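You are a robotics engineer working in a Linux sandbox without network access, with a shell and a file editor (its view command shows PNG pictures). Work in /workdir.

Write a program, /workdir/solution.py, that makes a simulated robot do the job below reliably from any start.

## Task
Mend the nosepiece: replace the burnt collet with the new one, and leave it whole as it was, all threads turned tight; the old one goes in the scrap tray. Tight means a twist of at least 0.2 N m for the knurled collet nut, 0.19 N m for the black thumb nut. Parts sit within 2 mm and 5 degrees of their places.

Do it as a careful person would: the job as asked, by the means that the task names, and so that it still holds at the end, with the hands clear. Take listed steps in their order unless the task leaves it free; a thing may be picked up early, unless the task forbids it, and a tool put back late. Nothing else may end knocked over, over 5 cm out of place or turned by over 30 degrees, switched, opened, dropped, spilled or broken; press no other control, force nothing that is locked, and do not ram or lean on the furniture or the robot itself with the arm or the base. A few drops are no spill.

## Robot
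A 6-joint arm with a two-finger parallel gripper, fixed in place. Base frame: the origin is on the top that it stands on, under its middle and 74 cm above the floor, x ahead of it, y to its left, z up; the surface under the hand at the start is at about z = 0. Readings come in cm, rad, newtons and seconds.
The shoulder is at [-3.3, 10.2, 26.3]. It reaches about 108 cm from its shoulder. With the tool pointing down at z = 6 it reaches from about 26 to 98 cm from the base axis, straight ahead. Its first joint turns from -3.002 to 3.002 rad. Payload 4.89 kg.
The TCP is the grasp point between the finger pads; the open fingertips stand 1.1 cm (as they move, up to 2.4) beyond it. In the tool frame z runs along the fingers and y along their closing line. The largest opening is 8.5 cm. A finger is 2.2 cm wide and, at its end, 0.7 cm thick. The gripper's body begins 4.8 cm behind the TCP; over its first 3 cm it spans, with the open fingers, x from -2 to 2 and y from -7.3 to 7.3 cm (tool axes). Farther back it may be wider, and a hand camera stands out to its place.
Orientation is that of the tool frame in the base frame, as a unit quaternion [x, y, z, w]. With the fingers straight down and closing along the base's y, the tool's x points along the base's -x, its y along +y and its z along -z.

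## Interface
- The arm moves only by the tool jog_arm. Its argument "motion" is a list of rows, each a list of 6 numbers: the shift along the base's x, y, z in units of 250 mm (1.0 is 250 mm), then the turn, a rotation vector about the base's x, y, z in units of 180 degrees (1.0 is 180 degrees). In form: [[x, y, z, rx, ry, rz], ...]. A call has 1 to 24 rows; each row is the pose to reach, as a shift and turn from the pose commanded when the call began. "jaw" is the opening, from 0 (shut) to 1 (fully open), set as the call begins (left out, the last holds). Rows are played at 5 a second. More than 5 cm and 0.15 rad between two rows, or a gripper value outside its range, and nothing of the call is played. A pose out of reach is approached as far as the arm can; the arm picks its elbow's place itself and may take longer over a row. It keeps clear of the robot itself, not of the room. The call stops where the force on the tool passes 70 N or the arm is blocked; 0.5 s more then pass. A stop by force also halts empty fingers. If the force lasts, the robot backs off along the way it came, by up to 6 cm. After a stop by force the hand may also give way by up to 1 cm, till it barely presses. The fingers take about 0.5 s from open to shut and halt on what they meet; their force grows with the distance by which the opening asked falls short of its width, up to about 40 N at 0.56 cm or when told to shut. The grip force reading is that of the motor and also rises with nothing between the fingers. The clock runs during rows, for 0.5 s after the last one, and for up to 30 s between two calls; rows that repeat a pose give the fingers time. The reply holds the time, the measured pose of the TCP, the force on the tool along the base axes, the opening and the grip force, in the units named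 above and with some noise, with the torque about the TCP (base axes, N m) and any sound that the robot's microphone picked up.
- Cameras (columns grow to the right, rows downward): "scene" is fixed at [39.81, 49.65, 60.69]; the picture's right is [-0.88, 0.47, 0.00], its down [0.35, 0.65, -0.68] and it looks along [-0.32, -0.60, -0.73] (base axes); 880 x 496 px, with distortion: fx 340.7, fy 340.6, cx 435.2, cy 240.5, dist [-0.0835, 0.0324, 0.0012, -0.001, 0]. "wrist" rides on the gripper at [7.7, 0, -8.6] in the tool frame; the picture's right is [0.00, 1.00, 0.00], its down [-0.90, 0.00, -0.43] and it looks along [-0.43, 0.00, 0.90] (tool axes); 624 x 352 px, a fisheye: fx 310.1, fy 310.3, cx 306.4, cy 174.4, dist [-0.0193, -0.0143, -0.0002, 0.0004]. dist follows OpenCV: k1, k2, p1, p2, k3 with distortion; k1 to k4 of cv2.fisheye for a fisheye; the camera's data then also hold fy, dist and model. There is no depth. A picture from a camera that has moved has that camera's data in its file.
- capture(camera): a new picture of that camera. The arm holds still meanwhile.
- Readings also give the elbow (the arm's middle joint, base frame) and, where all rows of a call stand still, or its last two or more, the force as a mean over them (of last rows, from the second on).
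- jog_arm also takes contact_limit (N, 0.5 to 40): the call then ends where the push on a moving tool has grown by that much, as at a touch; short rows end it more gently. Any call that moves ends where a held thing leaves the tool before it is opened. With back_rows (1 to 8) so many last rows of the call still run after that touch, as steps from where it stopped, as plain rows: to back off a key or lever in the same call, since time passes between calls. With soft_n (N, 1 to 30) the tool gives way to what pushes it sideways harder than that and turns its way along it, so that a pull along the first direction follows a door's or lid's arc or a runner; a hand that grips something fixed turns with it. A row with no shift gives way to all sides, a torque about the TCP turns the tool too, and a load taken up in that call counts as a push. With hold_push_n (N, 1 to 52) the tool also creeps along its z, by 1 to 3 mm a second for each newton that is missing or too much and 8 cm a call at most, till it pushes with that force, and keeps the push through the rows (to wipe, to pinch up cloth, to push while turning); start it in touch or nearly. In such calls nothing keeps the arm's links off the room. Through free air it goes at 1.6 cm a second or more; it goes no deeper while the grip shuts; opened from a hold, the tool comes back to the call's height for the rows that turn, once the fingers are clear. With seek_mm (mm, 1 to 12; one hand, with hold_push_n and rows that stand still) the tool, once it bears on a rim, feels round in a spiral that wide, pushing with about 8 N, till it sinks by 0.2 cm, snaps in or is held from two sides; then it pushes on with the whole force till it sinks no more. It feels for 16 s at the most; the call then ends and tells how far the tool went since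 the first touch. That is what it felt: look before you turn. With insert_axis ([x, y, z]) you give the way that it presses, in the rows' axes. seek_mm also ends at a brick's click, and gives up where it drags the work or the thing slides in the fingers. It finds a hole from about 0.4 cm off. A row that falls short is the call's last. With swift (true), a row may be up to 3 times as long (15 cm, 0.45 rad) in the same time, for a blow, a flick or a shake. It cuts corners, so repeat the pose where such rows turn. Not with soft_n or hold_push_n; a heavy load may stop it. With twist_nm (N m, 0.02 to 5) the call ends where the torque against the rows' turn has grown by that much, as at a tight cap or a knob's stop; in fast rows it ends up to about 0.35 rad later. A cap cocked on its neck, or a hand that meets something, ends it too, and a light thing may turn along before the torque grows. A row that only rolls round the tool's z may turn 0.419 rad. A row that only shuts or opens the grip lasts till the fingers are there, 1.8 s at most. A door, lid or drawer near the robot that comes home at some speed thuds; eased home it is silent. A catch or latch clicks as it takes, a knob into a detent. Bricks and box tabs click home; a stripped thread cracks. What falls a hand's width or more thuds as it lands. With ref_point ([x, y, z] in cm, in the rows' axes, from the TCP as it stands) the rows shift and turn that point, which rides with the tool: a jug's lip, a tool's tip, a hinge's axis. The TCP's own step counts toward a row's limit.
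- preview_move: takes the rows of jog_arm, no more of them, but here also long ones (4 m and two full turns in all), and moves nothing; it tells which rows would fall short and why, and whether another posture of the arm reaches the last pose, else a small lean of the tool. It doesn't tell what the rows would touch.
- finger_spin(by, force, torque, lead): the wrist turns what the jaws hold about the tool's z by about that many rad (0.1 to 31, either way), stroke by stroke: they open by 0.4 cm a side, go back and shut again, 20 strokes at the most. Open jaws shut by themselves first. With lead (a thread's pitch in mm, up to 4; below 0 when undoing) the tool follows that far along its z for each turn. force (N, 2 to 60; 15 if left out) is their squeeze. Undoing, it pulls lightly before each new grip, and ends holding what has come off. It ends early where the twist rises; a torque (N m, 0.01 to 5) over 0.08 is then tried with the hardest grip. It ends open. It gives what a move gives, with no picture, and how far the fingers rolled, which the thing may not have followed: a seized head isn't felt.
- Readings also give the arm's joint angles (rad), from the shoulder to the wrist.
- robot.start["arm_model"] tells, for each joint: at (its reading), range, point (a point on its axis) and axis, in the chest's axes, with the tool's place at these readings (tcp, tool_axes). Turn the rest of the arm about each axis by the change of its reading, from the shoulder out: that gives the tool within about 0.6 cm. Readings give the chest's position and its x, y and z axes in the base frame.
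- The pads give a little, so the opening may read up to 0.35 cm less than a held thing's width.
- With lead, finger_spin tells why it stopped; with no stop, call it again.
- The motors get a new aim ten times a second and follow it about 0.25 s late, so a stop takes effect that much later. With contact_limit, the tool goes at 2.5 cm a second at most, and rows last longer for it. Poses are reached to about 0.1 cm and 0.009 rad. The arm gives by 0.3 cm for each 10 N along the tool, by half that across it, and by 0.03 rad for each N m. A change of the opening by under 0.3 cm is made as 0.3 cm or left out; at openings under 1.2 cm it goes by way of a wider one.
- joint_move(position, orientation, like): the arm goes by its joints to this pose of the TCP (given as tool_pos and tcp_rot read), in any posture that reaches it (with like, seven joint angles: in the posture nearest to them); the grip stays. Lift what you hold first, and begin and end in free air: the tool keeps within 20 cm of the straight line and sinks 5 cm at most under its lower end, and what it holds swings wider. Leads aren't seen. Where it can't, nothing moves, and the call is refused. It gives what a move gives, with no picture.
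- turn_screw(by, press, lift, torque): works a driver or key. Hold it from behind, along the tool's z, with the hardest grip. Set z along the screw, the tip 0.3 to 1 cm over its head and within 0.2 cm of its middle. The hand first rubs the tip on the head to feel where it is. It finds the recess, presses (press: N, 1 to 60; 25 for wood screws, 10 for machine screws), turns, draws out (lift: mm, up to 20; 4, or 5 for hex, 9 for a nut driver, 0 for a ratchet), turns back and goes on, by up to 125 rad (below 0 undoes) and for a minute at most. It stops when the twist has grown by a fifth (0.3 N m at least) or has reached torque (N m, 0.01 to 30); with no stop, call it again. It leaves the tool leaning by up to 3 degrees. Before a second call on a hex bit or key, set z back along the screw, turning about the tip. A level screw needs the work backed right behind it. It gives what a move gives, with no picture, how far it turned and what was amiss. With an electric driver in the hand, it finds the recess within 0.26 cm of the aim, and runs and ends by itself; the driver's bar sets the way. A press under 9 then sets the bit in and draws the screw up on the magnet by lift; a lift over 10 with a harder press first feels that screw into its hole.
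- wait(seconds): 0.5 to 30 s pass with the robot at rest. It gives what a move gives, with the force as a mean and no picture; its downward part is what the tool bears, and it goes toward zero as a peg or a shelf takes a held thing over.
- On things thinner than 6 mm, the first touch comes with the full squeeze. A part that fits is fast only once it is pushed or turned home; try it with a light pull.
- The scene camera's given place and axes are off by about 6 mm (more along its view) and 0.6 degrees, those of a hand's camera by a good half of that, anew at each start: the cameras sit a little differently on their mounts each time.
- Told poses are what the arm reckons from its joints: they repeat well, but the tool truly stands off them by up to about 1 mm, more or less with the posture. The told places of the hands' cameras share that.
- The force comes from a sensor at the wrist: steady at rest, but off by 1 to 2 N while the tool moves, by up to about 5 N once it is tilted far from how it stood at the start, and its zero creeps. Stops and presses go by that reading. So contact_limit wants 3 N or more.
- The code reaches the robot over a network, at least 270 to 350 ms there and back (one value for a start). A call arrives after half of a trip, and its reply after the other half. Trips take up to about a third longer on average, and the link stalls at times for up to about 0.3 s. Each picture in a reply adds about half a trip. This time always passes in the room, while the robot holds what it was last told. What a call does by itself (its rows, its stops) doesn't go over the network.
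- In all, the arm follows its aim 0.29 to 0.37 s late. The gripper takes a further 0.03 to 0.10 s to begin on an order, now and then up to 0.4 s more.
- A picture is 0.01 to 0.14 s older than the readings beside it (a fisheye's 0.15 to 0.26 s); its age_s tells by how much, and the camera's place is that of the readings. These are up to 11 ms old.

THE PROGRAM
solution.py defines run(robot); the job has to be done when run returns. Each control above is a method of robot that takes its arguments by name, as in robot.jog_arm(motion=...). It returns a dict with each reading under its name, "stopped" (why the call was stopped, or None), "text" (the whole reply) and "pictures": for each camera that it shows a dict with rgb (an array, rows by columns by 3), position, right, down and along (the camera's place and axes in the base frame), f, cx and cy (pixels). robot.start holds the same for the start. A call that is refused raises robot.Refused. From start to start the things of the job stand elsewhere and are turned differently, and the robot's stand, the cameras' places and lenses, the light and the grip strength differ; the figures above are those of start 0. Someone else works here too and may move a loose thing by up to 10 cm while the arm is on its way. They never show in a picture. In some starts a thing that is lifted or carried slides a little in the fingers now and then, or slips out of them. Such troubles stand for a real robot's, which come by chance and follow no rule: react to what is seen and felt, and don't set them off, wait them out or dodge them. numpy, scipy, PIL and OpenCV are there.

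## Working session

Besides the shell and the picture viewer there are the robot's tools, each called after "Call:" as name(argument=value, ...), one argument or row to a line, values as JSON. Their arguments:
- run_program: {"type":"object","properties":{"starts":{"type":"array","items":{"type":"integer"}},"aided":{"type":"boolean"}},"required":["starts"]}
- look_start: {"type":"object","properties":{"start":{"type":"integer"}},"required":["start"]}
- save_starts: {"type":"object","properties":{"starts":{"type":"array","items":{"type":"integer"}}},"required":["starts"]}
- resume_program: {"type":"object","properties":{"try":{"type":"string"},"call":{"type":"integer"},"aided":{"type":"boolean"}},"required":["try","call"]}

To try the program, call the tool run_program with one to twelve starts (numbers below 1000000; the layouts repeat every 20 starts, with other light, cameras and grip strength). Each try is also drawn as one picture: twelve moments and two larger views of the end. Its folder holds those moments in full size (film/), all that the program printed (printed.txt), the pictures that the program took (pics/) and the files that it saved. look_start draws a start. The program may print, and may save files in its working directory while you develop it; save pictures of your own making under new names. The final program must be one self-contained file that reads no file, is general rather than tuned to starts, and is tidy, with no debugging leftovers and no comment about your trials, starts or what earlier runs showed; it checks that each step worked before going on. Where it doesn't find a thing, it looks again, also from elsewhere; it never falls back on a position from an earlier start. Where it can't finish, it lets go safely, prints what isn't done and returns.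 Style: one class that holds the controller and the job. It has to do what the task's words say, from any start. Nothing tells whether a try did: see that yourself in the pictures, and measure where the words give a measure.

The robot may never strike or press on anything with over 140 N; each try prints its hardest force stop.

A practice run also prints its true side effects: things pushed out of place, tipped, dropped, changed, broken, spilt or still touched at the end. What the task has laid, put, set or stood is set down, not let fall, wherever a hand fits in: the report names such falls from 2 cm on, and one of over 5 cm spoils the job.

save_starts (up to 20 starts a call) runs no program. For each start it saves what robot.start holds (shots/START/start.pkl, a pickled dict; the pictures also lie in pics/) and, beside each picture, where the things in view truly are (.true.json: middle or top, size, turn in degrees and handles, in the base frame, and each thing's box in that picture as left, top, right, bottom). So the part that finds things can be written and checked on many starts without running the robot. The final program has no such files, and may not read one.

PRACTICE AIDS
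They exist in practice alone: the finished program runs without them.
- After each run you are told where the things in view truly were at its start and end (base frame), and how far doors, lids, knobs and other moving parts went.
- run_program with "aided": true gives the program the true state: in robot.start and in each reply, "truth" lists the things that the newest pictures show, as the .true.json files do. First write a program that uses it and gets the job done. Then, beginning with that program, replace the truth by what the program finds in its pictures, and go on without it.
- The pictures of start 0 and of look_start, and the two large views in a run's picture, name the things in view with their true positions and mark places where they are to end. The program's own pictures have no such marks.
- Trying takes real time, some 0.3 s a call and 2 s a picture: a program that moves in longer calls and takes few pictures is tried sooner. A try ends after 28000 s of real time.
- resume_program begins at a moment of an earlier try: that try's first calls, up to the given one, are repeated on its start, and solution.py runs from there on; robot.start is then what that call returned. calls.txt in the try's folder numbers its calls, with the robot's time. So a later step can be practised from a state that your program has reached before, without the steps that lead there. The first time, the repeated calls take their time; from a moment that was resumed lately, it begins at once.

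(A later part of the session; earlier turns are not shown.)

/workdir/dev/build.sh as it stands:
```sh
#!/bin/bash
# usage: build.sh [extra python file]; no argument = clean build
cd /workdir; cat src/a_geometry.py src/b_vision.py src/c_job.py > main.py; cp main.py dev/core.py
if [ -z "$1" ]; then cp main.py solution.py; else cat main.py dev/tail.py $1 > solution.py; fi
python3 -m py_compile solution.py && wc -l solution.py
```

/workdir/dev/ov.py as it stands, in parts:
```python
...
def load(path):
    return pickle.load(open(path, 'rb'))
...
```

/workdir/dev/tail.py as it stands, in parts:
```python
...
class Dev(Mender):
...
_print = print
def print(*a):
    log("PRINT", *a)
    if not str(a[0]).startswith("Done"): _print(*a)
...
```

View /workdir/viz/g.png

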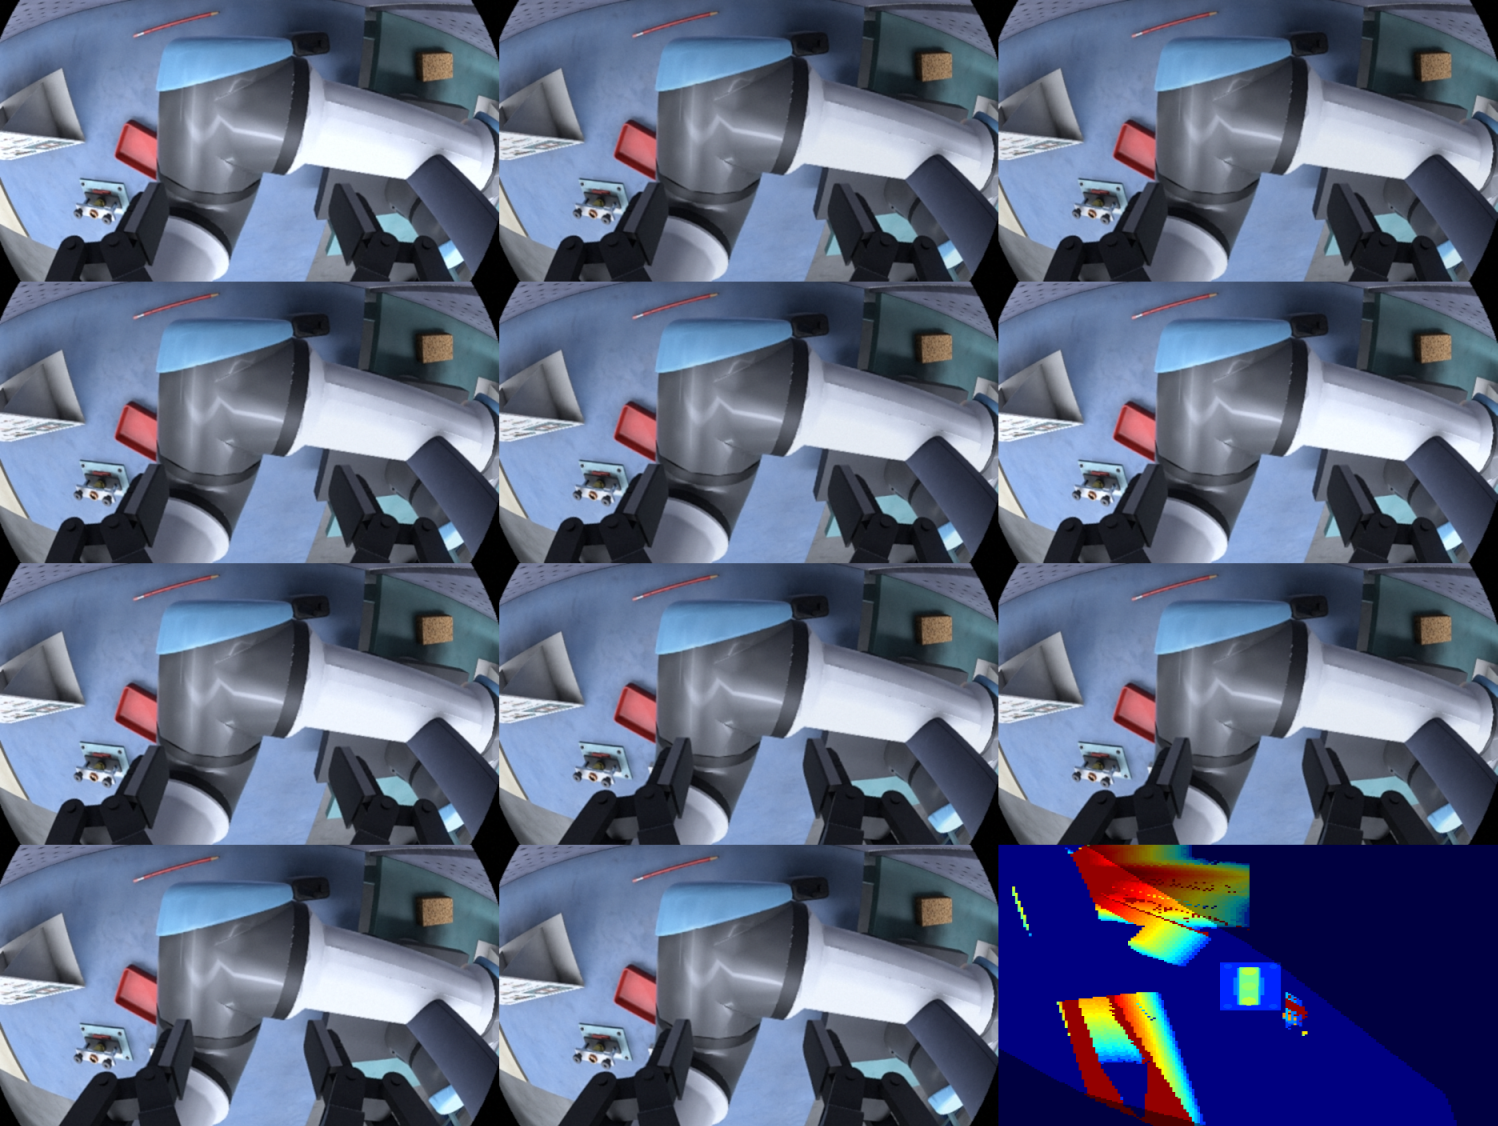

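View /workdir/runs/023_start117/film.png

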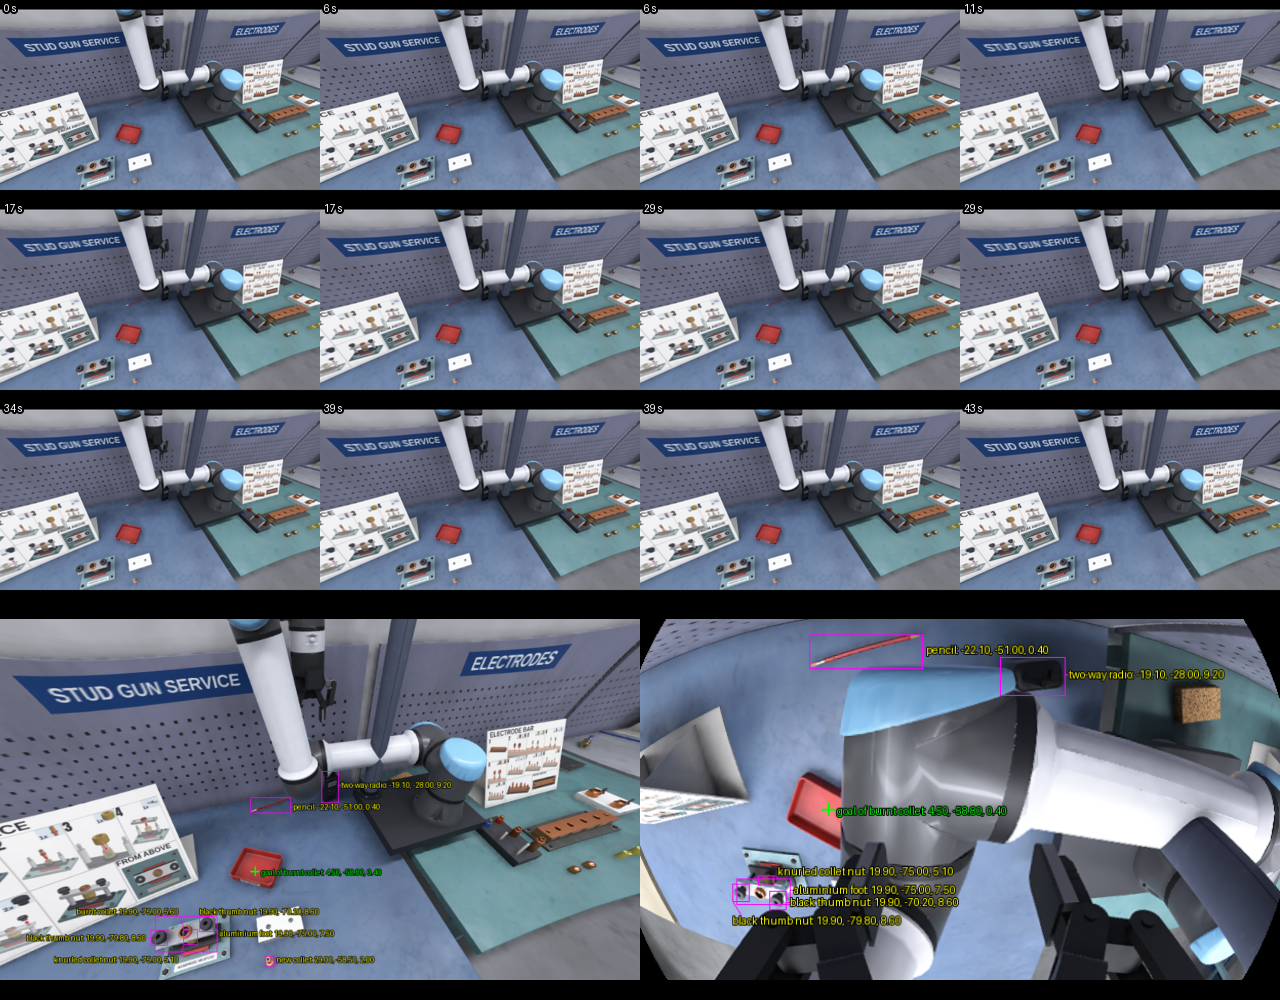

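Call:
save_starts(
  starts=[117,37,57,77,97,137,112,32,52,72,157,177,197,217,237,92,132,152,172,192],
)

```text
shots/117: start.pkl, pics/000_scene.true.json, pics/000_wrist.true.json
shots/37: start.pkl, pics/000_scene.true.json, pics/000_wrist.true.json
shots/57: start.pkl, pics/000_scene.true.json, pics/000_wrist.true.json
shots/77: start.pkl, pics/000_scene.true.json, pics/000_wrist.true.json
shots/97: start.pkl, pics/000_scene.true.json, pics/000_wrist.true.json
shots/137: start.pkl, pics/000_scene.true.json, pics/000_wrist.true.json
shots/112: start.pkl, pics/000_scene.true.json, pics/000_wrist.true.json
shots/32: start.pkl, pics/000_scene.true.json, pics/000_wrist.true.json
shots/52: start.pkl, pics/000_scene.true.json, pics/000_wrist.true.json
shots/72: start.pkl, pics/000_scene.true.json, pics/000_wrist.true.json
shots/157: start.pkl, pics/000_scene.true.json, pics/000_wrist.true.json
shots/177: start.pkl, pics/000_scene.true.json, pics/000_wrist.true.json
shots/197: start.pkl, pics/000_scene.true.json, pics/000_wrist.true.json
shots/217: start.pkl, pics/000_scene.true.json, pics/000_wrist.true.json
shots/237: start.pkl, pics/000_scene.true.json, pics/000_wrist.true.json
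shots/92: start.pkl, pics/000_scene.true.json, pics/000_wrist.true.json
shots/132: start.pkl, pics/000_scene.true.json, pics/000_wrist.true.json
shots/152: start.pkl, pics/000_scene.true.json, pics/000_wrist.true.json
shots/172: start.pkl, pics/000_scene.true.json, pics/000_wrist.true.json
shots/192: start.pkl, pics/000_scene.true.json, pics/000_wrist.true.json
```

```bash
cd /workdir && python3 - <<'E'
import pickle,glob,numpy as np
np.set_printoptions(precision=2,suppress=True,linewidth=200)
for f in sorted(glob.glob('shots/*/start.pkl'),key=lambda f:(int(f.split('/')[1])%20,int(f.split('/')[1]))):
    s=pickle.load(open(f,'rb'))
    print(f.split('/')[1].rjust(4),np.array(s['tool_pos']),np.array(s['tcp_rot']),np.array(s['joint angles']),np.array(s['elbow']),'cam',np.array(s['pictures']['scene']['position']))
s=pickle.load(open('shots/117/start.pkl','rb')); print(s.keys()); print(s['arm_model']); print(s['text'])
E
```

```text
   0 [33.65 43.7  36.61] [-0.  1.  0.  0.] [0.74 0.04 0.   1.74 1.78 1.57 0.74] [ 6.59  1.5  68.79] cam [39.81 49.65 60.69]
   1 [ 11.53 -46.14  30.83] [0. 1. 0. 0.] [-1.74 -0.05  0.    1.98  1.93  1.57 -1.74] [ 7.09  2.09 68.69] cam [ 39.74 -65.23  76.65]
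   2 [62.68  4.35 34.49] [0. 1. 0. 0.] [-0.16  0.17  0.    1.65  1.82  1.57 -0.16] [13.2 -0.5 68.2] cam [ 22.47 -64.8   60.84]
   3 [47.4  27.87 27.98] [0. 1. 0. 0.] [0.32 0.06 0.   1.95 2.   1.57 0.32] [ 8.19  1.5  68.71] cam [40.3  64.56 60.88]
   4 [52.16 19.13 29.35] [0. 1. 0. 0.] [0.12 0.05 0.   1.92 1.97 1.57 0.12] [ 7.92  0.89 68.81] cam [40.36 64.86 60.68]
   5 [49.54 25.86 37.5 ] [0. 1. 0. 0.] [0.27 0.01 0.   1.75 1.75 1.57 0.27] [ 6.08  0.69 68.8 ] cam [ 5.44 49.73 76.84]
   6 [ 48.15 -19.88  30.75] [0. 1. 0. 0.] [-0.73 -0.05  0.    1.98  1.93  1.57 -0.73] [ 5.01  1.91 68.78] cam [ 5.43 49.78 76.8 ]
   7 [38.56 50.51 27.92] [ 0.  1. -0. -0.] [0.77 0.29 0.   1.66 1.96 1.57 0.78] [14.29  9.11 67.01] cam [ 5.24 49.51 60.93]
   8 [48.05  6.93 35.65] [-0.  1.  0. -0.] [-0.16 -0.18  0.    1.97  1.78  1.57 -0.16] [-1.59  1.9  68.1 ] cam [40.41 64.73 60.81]
   9 [51.57  4.21 32.99] [-0.  1.  0.  0.] [-0.21 -0.09  0.    1.96  1.87  1.57 -0.21] [ 2.49  1.39 68.6 ] cam [ 5.17 64.47 60.95]
  10 [47.47  3.75 31.96] [0. 1. 0. 0.] [-0.24 -0.19  0.    2.07  1.88  1.57 -0.24] [-1.51  2.49 68.1 ] cam [ 5.38 64.71 76.78]
  11 [ 31.75 -35.22  31.2 ] [0. 1. 0. 0.] [-1.25 -0.13  0.    2.04  1.91  1.57 -1.25] [ 5.   5.4 68.5] cam [21.91 64.54 76.78]
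  12 [  9.5  -46.99  35.22] [0. 1. 0. 0.] [-1.78 -0.07  0.    1.88  1.81  1.57 -1.78] [ 7.3   2.73 68.72] cam [ 39.89 -50.21  76.58]
  32 [-11.14 -37.19  38.17] [0. 1. 0. 0.] [ 1.48 -1.63  0.    1.47 -0.16  1.57  1.48] [  1.09 -42.2   23.69] cam [ 39.58 -50.08  60.72]
  52 [ 48.34 -30.75  35.49] [0. 1. 0. 0.] [-0.89  0.06  0.    1.74  1.8   1.57 -0.89] [ 8.01 -1.51 68.7 ] cam [ 22.03 -64.82  76.57]
  72 [ 43.49 -25.34  35.56] [ 0.  1. -0.  0.] [-0.89 -0.12  0.    1.92  1.8   1.57 -0.9 ] [ 3.39  4.3  68.49] cam [  5.16 -49.8   76.6 ]
  92 [  1.57 -60.89  31.91] [0. 1. 0. 0.] [-1.86  0.28  0.    1.57  1.85  1.57 -1.86] [  3.2  -11.6   67.11] cam [ 39.67 -64.96  60.64]
 112 [-15.03 -76.1   38.21] [0. 1. 0. 0.] [-2.01  0.75  0.    0.7   1.44  1.57 -2.01] [ -5.7  -26.5   57.49] cam [ 21.73 -49.98  76.6 ]
 132 [-12.2  -36.84  38.21] [0. 1. 0. 0.] [ 1.45 -1.63  0.    1.47 -0.16  1.57  1.45] [ -0.1 -42.   23.7] cam [ 39.66 -49.95  76.65]
 152 [ 53.08 -30.7   30.82] [0. 1. 0. 0.] [-0.82  0.18  0.    1.73  1.91  1.57 -0.82] [11.71 -5.1  68.1 ] cam [ 39.75 -64.86  76.61]
 172 [ -2.31 -56.02  27.62] [0. 1. 0. 0.] [-1.96  0.22  0.    1.77  1.99  1.57 -1.96] [ 3.22 -8.8  67.8 ] cam [ 39.71 -64.85  60.63]
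 192 [ 26.8  -47.2   35.38] [0. 1. 0. 0.] [-1.42  0.04  0.    1.77  1.81  1.57 -1.42] [ 7.02 -1.6  68.8 ] cam [  5.23 -64.91  60.59]
  13 [ 59.93 -10.76  33.43] [0. 1. 0. 0.] [-0.44  0.13  0.    1.72  1.85  1.57 -0.44] [11.39 -1.82 68.4 ] cam [ 22.48 -65.01  76.79]
  14 [ 39.45 -38.72  28.23] [0. 1. 0. 0.] [-1.12  0.09  0.    1.91  2.    1.57 -1.12] [ 8.2  -3.1  68.61] cam [23.01 64.3  60.76]
  15 [40.94 18.21 34.27] [0. 1. 0. 0.] [ 0.13 -0.27  0.    2.06  1.8   1.57  0.13] [-5.1  -0.8  67.31] cam [ 5.49 50.08 76.81]
  16 [ 43.59 -25.3   35.18] [ 0.  1.  0. -0.] [-0.89 -0.11  0.    1.92  1.8   1.57 -0.89] [ 3.51  4.2  68.51] cam [22.42 49.62 60.95]
  17 [ 20.49 -38.76  36.83] [0. 1. 0. 0.] [-1.54 -0.22  0.    1.97  1.74  1.57 -1.54] [ 6.4   9.49 67.7 ] cam [ 39.71 -65.06  76.62]
  37 [ 18.56 -59.22  28.  ] [0. 1. 0. 0.] [-1.58  0.3   0.    1.65  1.95  1.57 -1.58] [  6.51 -12.7   66.9 ] cam [ 39.74 -50.04  60.6 ]
  57 [  5.77 -42.99  35.84] [ 0.  1. -0.  0.] [-1.89 -0.18  0.    1.96  1.78  1.57 -1.89] [ 9.11  6.9  68.09] cam [ 39.87 -50.31  76.64]
  77 [59.47 -4.45 34.9 ] [0. 1. 0. 0.] [-0.34  0.09  0.    1.72  1.82  1.57 -0.34] [ 9.88 -0.61 68.6 ] cam [ 22.04 -64.72  76.61]
  97 [ 42.79 -39.81  34.86] [0. 1. 0. 0.] [-1.07  0.1   0.    1.71  1.82  1.57 -1.07] [ 8.7  -3.59 68.6 ] cam [ 22.17 -64.97  76.56]
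 117 [-12.9  -36.58  38.2 ] [0. 1. 0. 0.] [ 1.43 -1.63  0.    1.46 -0.17  1.57  1.43] [ -0.79 -41.9   23.7 ] cam [ 39.37 -49.82  60.52]
 137 [ 46.83 -40.21  32.75] [0. 1. 0. 0.] [-1.01  0.19  0.    1.66  1.86  1.57 -1.01] [10.9 -6.6 68. ] cam [ 22.09 -64.81  76.57]
 157 [ 36.05 -29.91  33.31] [ 0.  1. -0.  0.] [-1.1  -0.18  0.    2.02  1.85  1.57 -1.1 ] [ 3.21  6.99 68.1 ] cam [ 39.84 -49.79  60.6 ]
 177 [59.45 -4.44 34.91] [0. 1. 0. 0.] [-0.34  0.09  0.    1.72  1.81  1.57 -0.34] [ 9.9  -0.59 68.6 ] cam [ 39.67 -64.79  76.68]
 197 [ -1.   -63.48  35.41] [0. 1. 0. 0.] [-1.89  0.33  0.    1.42  1.75  1.57 -1.89] [  2.29 -13.4   66.51] cam [ 21.81 -49.99  76.57]
 217 [ 19.11 -45.84  30.88] [0. 1. 0. 0.] [-1.58 -0.02  0.    1.95  1.93  1.57 -1.58] [ 6.68  0.9  68.81] cam [  5.15 -64.98  60.56]
 237 [ 30.06 -37.23  31.05] [0. 1. 0. 0.] [-1.3  -0.11  0.    2.03  1.92  1.57 -1.3 ] [ 5.49  4.68 68.49] cam [  5.28 -64.86  60.62]
  18 [51.78 31.66 32.7 ] [0. 1. 0. 0.] [0.36 0.15 0.   1.71 1.87 1.57 0.36] [11.89  3.01 68.29] cam [ 5.22 49.53 60.86]
  19 [35.87 44.96 27.47] [-0.  1.  0.  0.] [0.73 0.16 0.   1.85 2.01 1.57 0.73] [10.6   5.09 68.32] cam [39.86 64.71 76.63]
dict_keys(['stopped', 'text', 'clock', 'tool_pos', 'tcp_rot', 'contact_force', 'wrist_torque', 'gripper_width', 'grip_force', 'joint angles', 'elbow', 'chest position', 'chest axes', 'pictures', 'arm_model'])
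{'at': [1.42716, -1.63084, 0.0, 1.46468, -0.1665, 1.57132, 1.42768], 'range': [[-2.96706, 2.96706], [-1.65806, 1.95477], [0.0, 0.0], [0.03491, 2.86234], [-1.15192, 4.76475], [-2.96706, 2.96706], [-3.05433, 3.05433]], 'point': [[6.0, 0.0, 0.0], [-7.66, 1.97, 0.0], [-7.66, 1.97, 0.0], [-0.76, -41.89, -2.55], [-1.69, -48.3, 36.11], [-14.26, -46.49, 36.11], [-12.83, -36.59, 26.11]], 'axis': [[0.0, 0.0, 1.0], [-0.9897, 0.1431, 0.0], [0.0, 0.0, 0.0], [-0.9897, 0.1431, 0.0], [0.9897, -0.1431, 0.0], [-0.1431, -0.9897, 0.0004], [0.0004, -0.0005, -1.0]], 'slides': [False, False, False, False, False, False, False], 'tcp': [-12.82, -36.6, 11.9], 'tool_axes': [[-1.0, 0.0005, -0.0004], [0.0005, 1.0, -0.0005], [0.0004, -0.0005, -1.0]]}
clock: 0.0
tool_pos: [-12.9, -36.58, 38.2]
tcp_rot: [0.0, 1.0, 0.0, 0.0]
contact_force: [0.0, 0.0, 0.0]
wrist_torque: [0.0, 0.0, 0.0]
gripper_width: 8.51
grip_force: 0.1
joint angles: [1.428, -1.63, 0.0, 1.464, -0.166, 1.571, 1.428]
elbow: [-0.79, -41.9, 23.7]
chest position: [-0.09, 0.0, 26.28]
chest axes: [[1.0, 0.0, 0.0], [0.0, 1.0, 0.0], [0.0, 0.0, 1.0]]
```

```bash
cd /workdir && cat > dev/x_probe.py <<'E'
def run(robot):
    m = Dev(robot)
    def show(tag, r): _print(tag, r["stopped"], np.round(r["tool_pos"], 1), np.round(r["joint angles"], 2), r["contact_force"], [l for l in r["text"].split("\n") if ":" not in l[:18]][:3])
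    for d in ([0, 0, 4], [4, 0, 0], [0, -4, 0]):
        r = robot.jog_arm(motion=[[*(np.array(d) / 25), 0, 0, 0]] * 2); show(d, r)
    _print(robot.preview_move(motion=[[30 / 25, -30 / 25, 0, 0, 0, 0]])["text"][:600])
    p = r["tool_pos"]
    try:
        r = robot.joint_move(position=[20, -50, 45], orientation=[0, 1, 0, 0], like=[-1.5, 0, 0, 1.7, 1.7, 1.57, -1.5]); show("jm", r); _print(r["text"][:300])
    except robot.Refused as e: _print("refused", e)
E
dev/build.sh dev/x_probe.py
```

```text
1453 solution.py
```

Call:
run_program(
  starts=[117,32],
  aided=true,
)

```text
start 117: the program ran to its end; ended at 5 s after 5 calls; force stops 0; side effects: none; picture: runs/025_start117/film.png
truly, at the start (base frame, cm): new collet middle [29.0, -58.5, 2.0], turned -82.0 degrees; aluminium foot middle [19.9, -75.0, 7.5], turned 90.0 degrees; knurled collet nut middle [19.9, -75.0, 5.1], turned 90.0 degrees; black thumb nut middle [19.9, -79.8, 8.6], turned 90.0 degrees; black thumb nut middle [19.9, -70.2, 8.6], turned 90.0 degrees; burnt collet middle [19.9, -75.0, 5.6], turned 90.0 degrees; gun scrap top [4.5, -58.8, 0.4], turned 61.0 degrees; two-way radio middle [-19.1, -28.0, 9.2], turned 102.0 degrees; pencil middle [-22.1, -51.0, 0.4], turned 102.0 degrees
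truly, at the end (base frame, cm): new collet middle [29.0, -58.5, 2.0], turned -82.0 degrees; aluminium foot middle [19.9, -75.0, 7.5], turned 90.0 degrees; knurled collet nut middle [19.9, -75.0, 5.1], turned 90.0 degrees; black thumb nut middle [19.9, -79.8, 8.6], turned 90.0 degrees; black thumb nut middle [19.9, -70.2, 8.6], turned 90.0 degrees; burnt collet middle [19.9, -75.0, 5.6], turned 90.0 degrees; gun scrap top [4.5, -58.8, 0.4], turned 61.0 degrees; two-way radio middle [-19.1, -28.0, 9.2], turned 102.0 degrees
[0, 0, 4] None [-12.8 -36.6  42.2] [ 1.43 -1.54  0.    1.37 -0.17  1.57  1.43] [-0.1, 0.2, -0.4] ["joints allow a turn about the tool's z of: [1.571, -4.363]"]
[4, 0, 0] None [-12.7 -36.6  42.2] [ 1.43 -1.54  0.    1.37 -0.16  1.57  1.43] [-0.1, 0.1, -0.4] ["out of reach, approached as far as the arm can: row 1 (row 1: the arm would meet the robot's body; short by 3.9 cm and 0.0 rad)", "joints allow a turn about the tool's z of: [1.571, -4.363]"]
[0, -4, 0] None [-12.7 -37.   42.2] [ 1.43 -1.54  0.    1.36 -0.18  1.57  1.43] [-0.1, 0.3, -0.3] ["out of reach, approached as far as the arm can: row 1 (row 1: the arm would meet the robot's body; short by 3.5 cm and 0.0 rad)", "joints allow a turn about the tool's z of: [1.571, -4.363]"]
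would fall short: row 1 (row 1: the arm would meet the robot's body; short by 42.4 cm and 0.0 rad; another posture of the arm reaches the last pose)
refused it found no way there; nothing moved

start 32: the program ran to its end; ended at 5 s after 5 calls; force stops 0; side effects: none; picture: runs/025_start32/film.png
truly, at the start (base frame, cm): new collet middle [31.6, -78.2, 2.0], turned -111.0 degrees; aluminium foot middle [19.9, -75.0, 7.5], turned 90.0 degrees; knurled collet nut middle [19.9, -75.0, 5.1], turned 90.0 degrees; black thumb nut middle [19.9, -79.8, 8.6], turned 90.0 degrees; black thumb nut middle [19.9, -70.2, 8.6], turned 90.0 degrees; burnt collet middle [19.9, -75.0, 5.6], turned 90.0 degrees; gun scrap top [6.2, -58.5, 0.4], turned 83.0 degrees; two-way radio middle [-19.1, -28.0, 9.2], turned 102.0 degrees; pencil middle [-22.1, -51.0, 0.4], turned 102.0 degrees
truly, at the end (base frame, cm): new collet middle [31.6, -78.2, 2.0], turned -111.0 degrees; aluminium foot middle [19.9, -75.0, 7.5], turned 90.0 degrees; knurled collet nut middle [19.9, -75.0, 5.1], turned 90.0 degrees; black thumb nut middle [19.9, -79.8, 8.6], turned 90.0 degrees; black thumb nut middle [19.9, -70.2, 8.6], turned 90.0 degrees; burnt collet middle [19.9, -75.0, 5.6], turned 90.0 degrees; gun scrap top [6.2, -58.5, 0.4], turned 83.0 degrees; two-way radio middle [-19.1, -28.0, 9.2], turned 102.0 degrees
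[0, 0, 4] None [-11.  -37.2  42.1] [ 1.48 -1.54  0.    1.38 -0.16  1.57  1.48] [1.0, 0.0, -0.3] ["joints allow a turn about the tool's z of: [1.571, -4.538]"]
[4, 0, 0] None [-10.9 -37.2  42.2] [ 1.48 -1.54  0.    1.38 -0.16  1.57  1.48] [0.9, -0.3, -0.2] ["out of reach, approached as far as the arm can: row 1 (row 1: the arm would meet the robot's body; short by 3.9 cm and 0.0 rad)", "joints allow a turn about the tool's z of: [1.571, -4.538]"]
[0, -4, 0] None [-10.9 -38.   42.1] [ 1.48 -1.54  0.    1.36 -0.18  1.57  1.48] [0.3, 0.1, 0.2] ["out of reach, approached as far as the arm can: row 1 (row 1: the arm would meet the robot's body; short by 3.1 cm and 0.0 rad)", "joints allow a turn about the tool's z of: [1.571, -4.538]"]
would fall short: row 1 (row 1: the arm would meet the robot's body; short by 42.4 cm and 0.0 rad; another posture of the arm reaches the last pose)
refused it found no way there; nothing moved
```

Call:
save_starts(
  starts=[200,201,202,203,204,205,206,207,208,209,210,211,212,213,214,215,216,257,218,219],
)

```text
shots/200: start.pkl, pics/000_scene.true.json, pics/000_wrist.true.json
shots/201: start.pkl, pics/000_scene.true.json, pics/000_wrist.true.json
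shots/202: start.pkl, pics/000_scene.true.json, pics/000_wrist.true.json
shots/203: start.pkl, pics/000_scene.true.json, pics/000_wrist.true.json
shots/204: start.pkl, pics/000_scene.true.json, pics/000_wrist.true.json
shots/205: start.pkl, pics/000_scene.true.json, pics/000_wrist.true.json
shots/206: start.pkl, pics/000_scene.true.json, pics/000_wrist.true.json
shots/207: start.pkl, pics/000_scene.true.json, pics/000_wrist.true.json
shots/208: start.pkl, pics/000_scene.true.json, pics/000_wrist.true.json
shots/209: start.pkl, pics/000_scene.true.json, pics/000_wrist.true.json
shots/210: start.pkl, pics/000_scene.true.json, pics/000_wrist.true.json
shots/211: start.pkl, pics/000_scene.true.json, pics/000_wrist.true.json
shots/212: start.pkl, pics/000_scene.true.json, pics/000_wrist.true.json
shots/213: start.pkl, pics/000_scene.true.json, pics/000_wrist.true.json
shots/214: start.pkl, pics/000_scene.true.json, pics/000_wrist.true.json
shots/215: start.pkl, pics/000_scene.true.json, pics/000_wrist.true.json
shots/216: start.pkl, pics/000_scene.true.json, pics/000_wrist.true.json
shots/257: start.pkl, pics/000_scene.true.json, pics/000_wrist.true.json
shots/218: start.pkl, pics/000_scene.true.json, pics/000_wrist.true.json
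shots/219: start.pkl, pics/000_scene.true.json, pics/000_wrist.true.json
```

Call:
save_starts(
  starts=[220,221,222,223,224,225,226,227,228,229,230,231,232,233,234,235,236,277,238,239],
)

```text
shots/220: start.pkl, pics/000_scene.true.json, pics/000_wrist.true.json
shots/221: start.pkl, pics/000_scene.true.json, pics/000_wrist.true.json
shots/222: start.pkl, pics/000_scene.true.json, pics/000_wrist.true.json
shots/223: start.pkl, pics/000_scene.true.json, pics/000_wrist.true.json
shots/224: start.pkl, pics/000_scene.true.json, pics/000_wrist.true.json
shots/225: start.pkl, pics/000_scene.true.json, pics/000_wrist.true.json
shots/226: start.pkl, pics/000_scene.true.json, pics/000_wrist.true.json
shots/227: start.pkl, pics/000_scene.true.json, pics/000_wrist.true.json
shots/228: start.pkl, pics/000_scene.true.json, pics/000_wrist.true.json
shots/229: start.pkl, pics/000_scene.true.json, pics/000_wrist.true.json
shots/230: start.pkl, pics/000_scene.true.json, pics/000_wrist.true.json
shots/231: start.pkl, pics/000_scene.true.json, pics/000_wrist.true.json
shots/232: start.pkl, pics/000_scene.true.json, pics/000_wrist.true.json
shots/233: start.pkl, pics/000_scene.true.json, pics/000_wrist.true.json
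shots/234: start.pkl, pics/000_scene.true.json, pics/000_wrist.true.json
shots/235: start.pkl, pics/000_scene.true.json, pics/000_wrist.true.json
shots/236: start.pkl, pics/000_scene.true.json, pics/000_wrist.true.json
shots/277: start.pkl, pics/000_scene.true.json, pics/000_wrist.true.json
shots/238: start.pkl, pics/000_scene.true.json, pics/000_wrist.true.json
shots/239: start.pkl, pics/000_scene.true.json, pics/000_wrist.true.json
```

Call:
save_starts(
  starts=[240,241,242,243,244,245,246,247,248,249,250,251,252,253,254,255,256,297,258,259],
)

```text
shots/240: start.pkl, pics/000_scene.true.json, pics/000_wrist.true.json
shots/241: start.pkl, pics/000_scene.true.json, pics/000_wrist.true.json
shots/242: start.pkl, pics/000_scene.true.json, pics/000_wrist.true.json
shots/243: start.pkl, pics/000_scene.true.json, pics/000_wrist.true.json
shots/244: start.pkl, pics/000_scene.true.json, pics/000_wrist.true.json
shots/245: start.pkl, pics/000_scene.true.json, pics/000_wrist.true.json
shots/246: start.pkl, pics/000_scene.true.json, pics/000_wrist.true.json
shots/247: start.pkl, pics/000_scene.true.json, pics/000_wrist.true.json
shots/248: start.pkl, pics/000_scene.true.json, pics/000_wrist.true.json
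shots/249: start.pkl, pics/000_scene.true.json, pics/000_wrist.true.json
shots/250: start.pkl, pics/000_scene.true.json, pics/000_wrist.true.json
shots/251: start.pkl, pics/000_scene.true.json, pics/000_wrist.true.json
shots/252: start.pkl, pics/000_scene.true.json, pics/000_wrist.true.json
shots/253: start.pkl, pics/000_scene.true.json, pics/000_wrist.true.json
shots/254: start.pkl, pics/000_scene.true.json, pics/000_wrist.true.json
shots/255: start.pkl, pics/000_scene.true.json, pics/000_wrist.true.json
shots/256: start.pkl, pics/000_scene.true.json, pics/000_wrist.true.json
shots/297: start.pkl, pics/000_scene.true.json, pics/000_wrist.true.json
shots/258: start.pkl, pics/000_scene.true.json, pics/000_wrist.true.json
shots/259: start.pkl, pics/000_scene.true.json, pics/000_wrist.true.json
```

Call:
save_starts(
  starts=[260,261,262,263,264,265,266,267,268,269,270,271,272,273,274,275,276,317,278,279],
)

```text
shots/260: start.pkl, pics/000_scene.true.json, pics/000_wrist.true.json
shots/261: start.pkl, pics/000_scene.true.json, pics/000_wrist.true.json
shots/262: start.pkl, pics/000_scene.true.json, pics/000_wrist.true.json
shots/263: start.pkl, pics/000_scene.true.json, pics/000_wrist.true.json
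shots/264: start.pkl, pics/000_scene.true.json, pics/000_wrist.true.json
shots/265: start.pkl, pics/000_scene.true.json, pics/000_wrist.true.json
shots/266: start.pkl, pics/000_scene.true.json, pics/000_wrist.true.json
shots/267: start.pkl, pics/000_scene.true.json, pics/000_wrist.true.json
shots/268: start.pkl, pics/000_scene.true.json, pics/000_wrist.true.json
shots/269: start.pkl, pics/000_scene.true.json, pics/000_wrist.true.json
shots/270: start.pkl, pics/000_scene.true.json, pics/000_wrist.true.json
shots/271: start.pkl, pics/000_scene.true.json, pics/000_wrist.true.json
shots/272: start.pkl, pics/000_scene.true.json, pics/000_wrist.true.json
shots/273: start.pkl, pics/000_scene.true.json, pics/000_wrist.true.json
shots/274: start.pkl, pics/000_scene.true.json, pics/000_wrist.true.json
shots/275: start.pkl, pics/000_scene.true.json, pics/000_wrist.true.json
shots/276: start.pkl, pics/000_scene.true.json, pics/000_wrist.true.json
shots/317: start.pkl, pics/000_scene.true.json, pics/000_wrist.true.json
shots/278: start.pkl, pics/000_scene.true.json, pics/000_wrist.true.json
shots/279: start.pkl, pics/000_scene.true.json, pics/000_wrist.true.json
```

```bash
cd /workdir; ls; ls dev src; wc -l src/*; cat dev/build.sh
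```

```text
__pycache__
dev
main.py
pics
runs
shots
solution.py
src
start0
viz
dev:
aided1.py
base.py
build.sh
cal.pkl
camlib.py
cols.pkl
cols.py
core.py
dims.py
geo.py
handviz.py
logs.py
ov.py
sets.py
sheet.py
t1.py
tail.py
vis.py
x_drop.py
x_full.py
x_probe.py
x_recover.py
x_survey.py

src:
a_geometry.py
b_vision.py
c_job.py
  258 src/a_geometry.py
  230 src/b_vision.py
  874 src/c_job.py
 1362 total
#!/bin/bash
# usage: build.sh [extra python file]; no argument = clean build
cd /workdir; cat src/a_geometry.py src/b_vision.py src/c_job.py > main.py; cp main.py dev/core.py
if [ -z "$1" ]; then cp main.py solution.py; else cat main.py dev/tail.py $1 > solution.py; fi
python3 -m py_compile solution.py && wc -l solution.py
```

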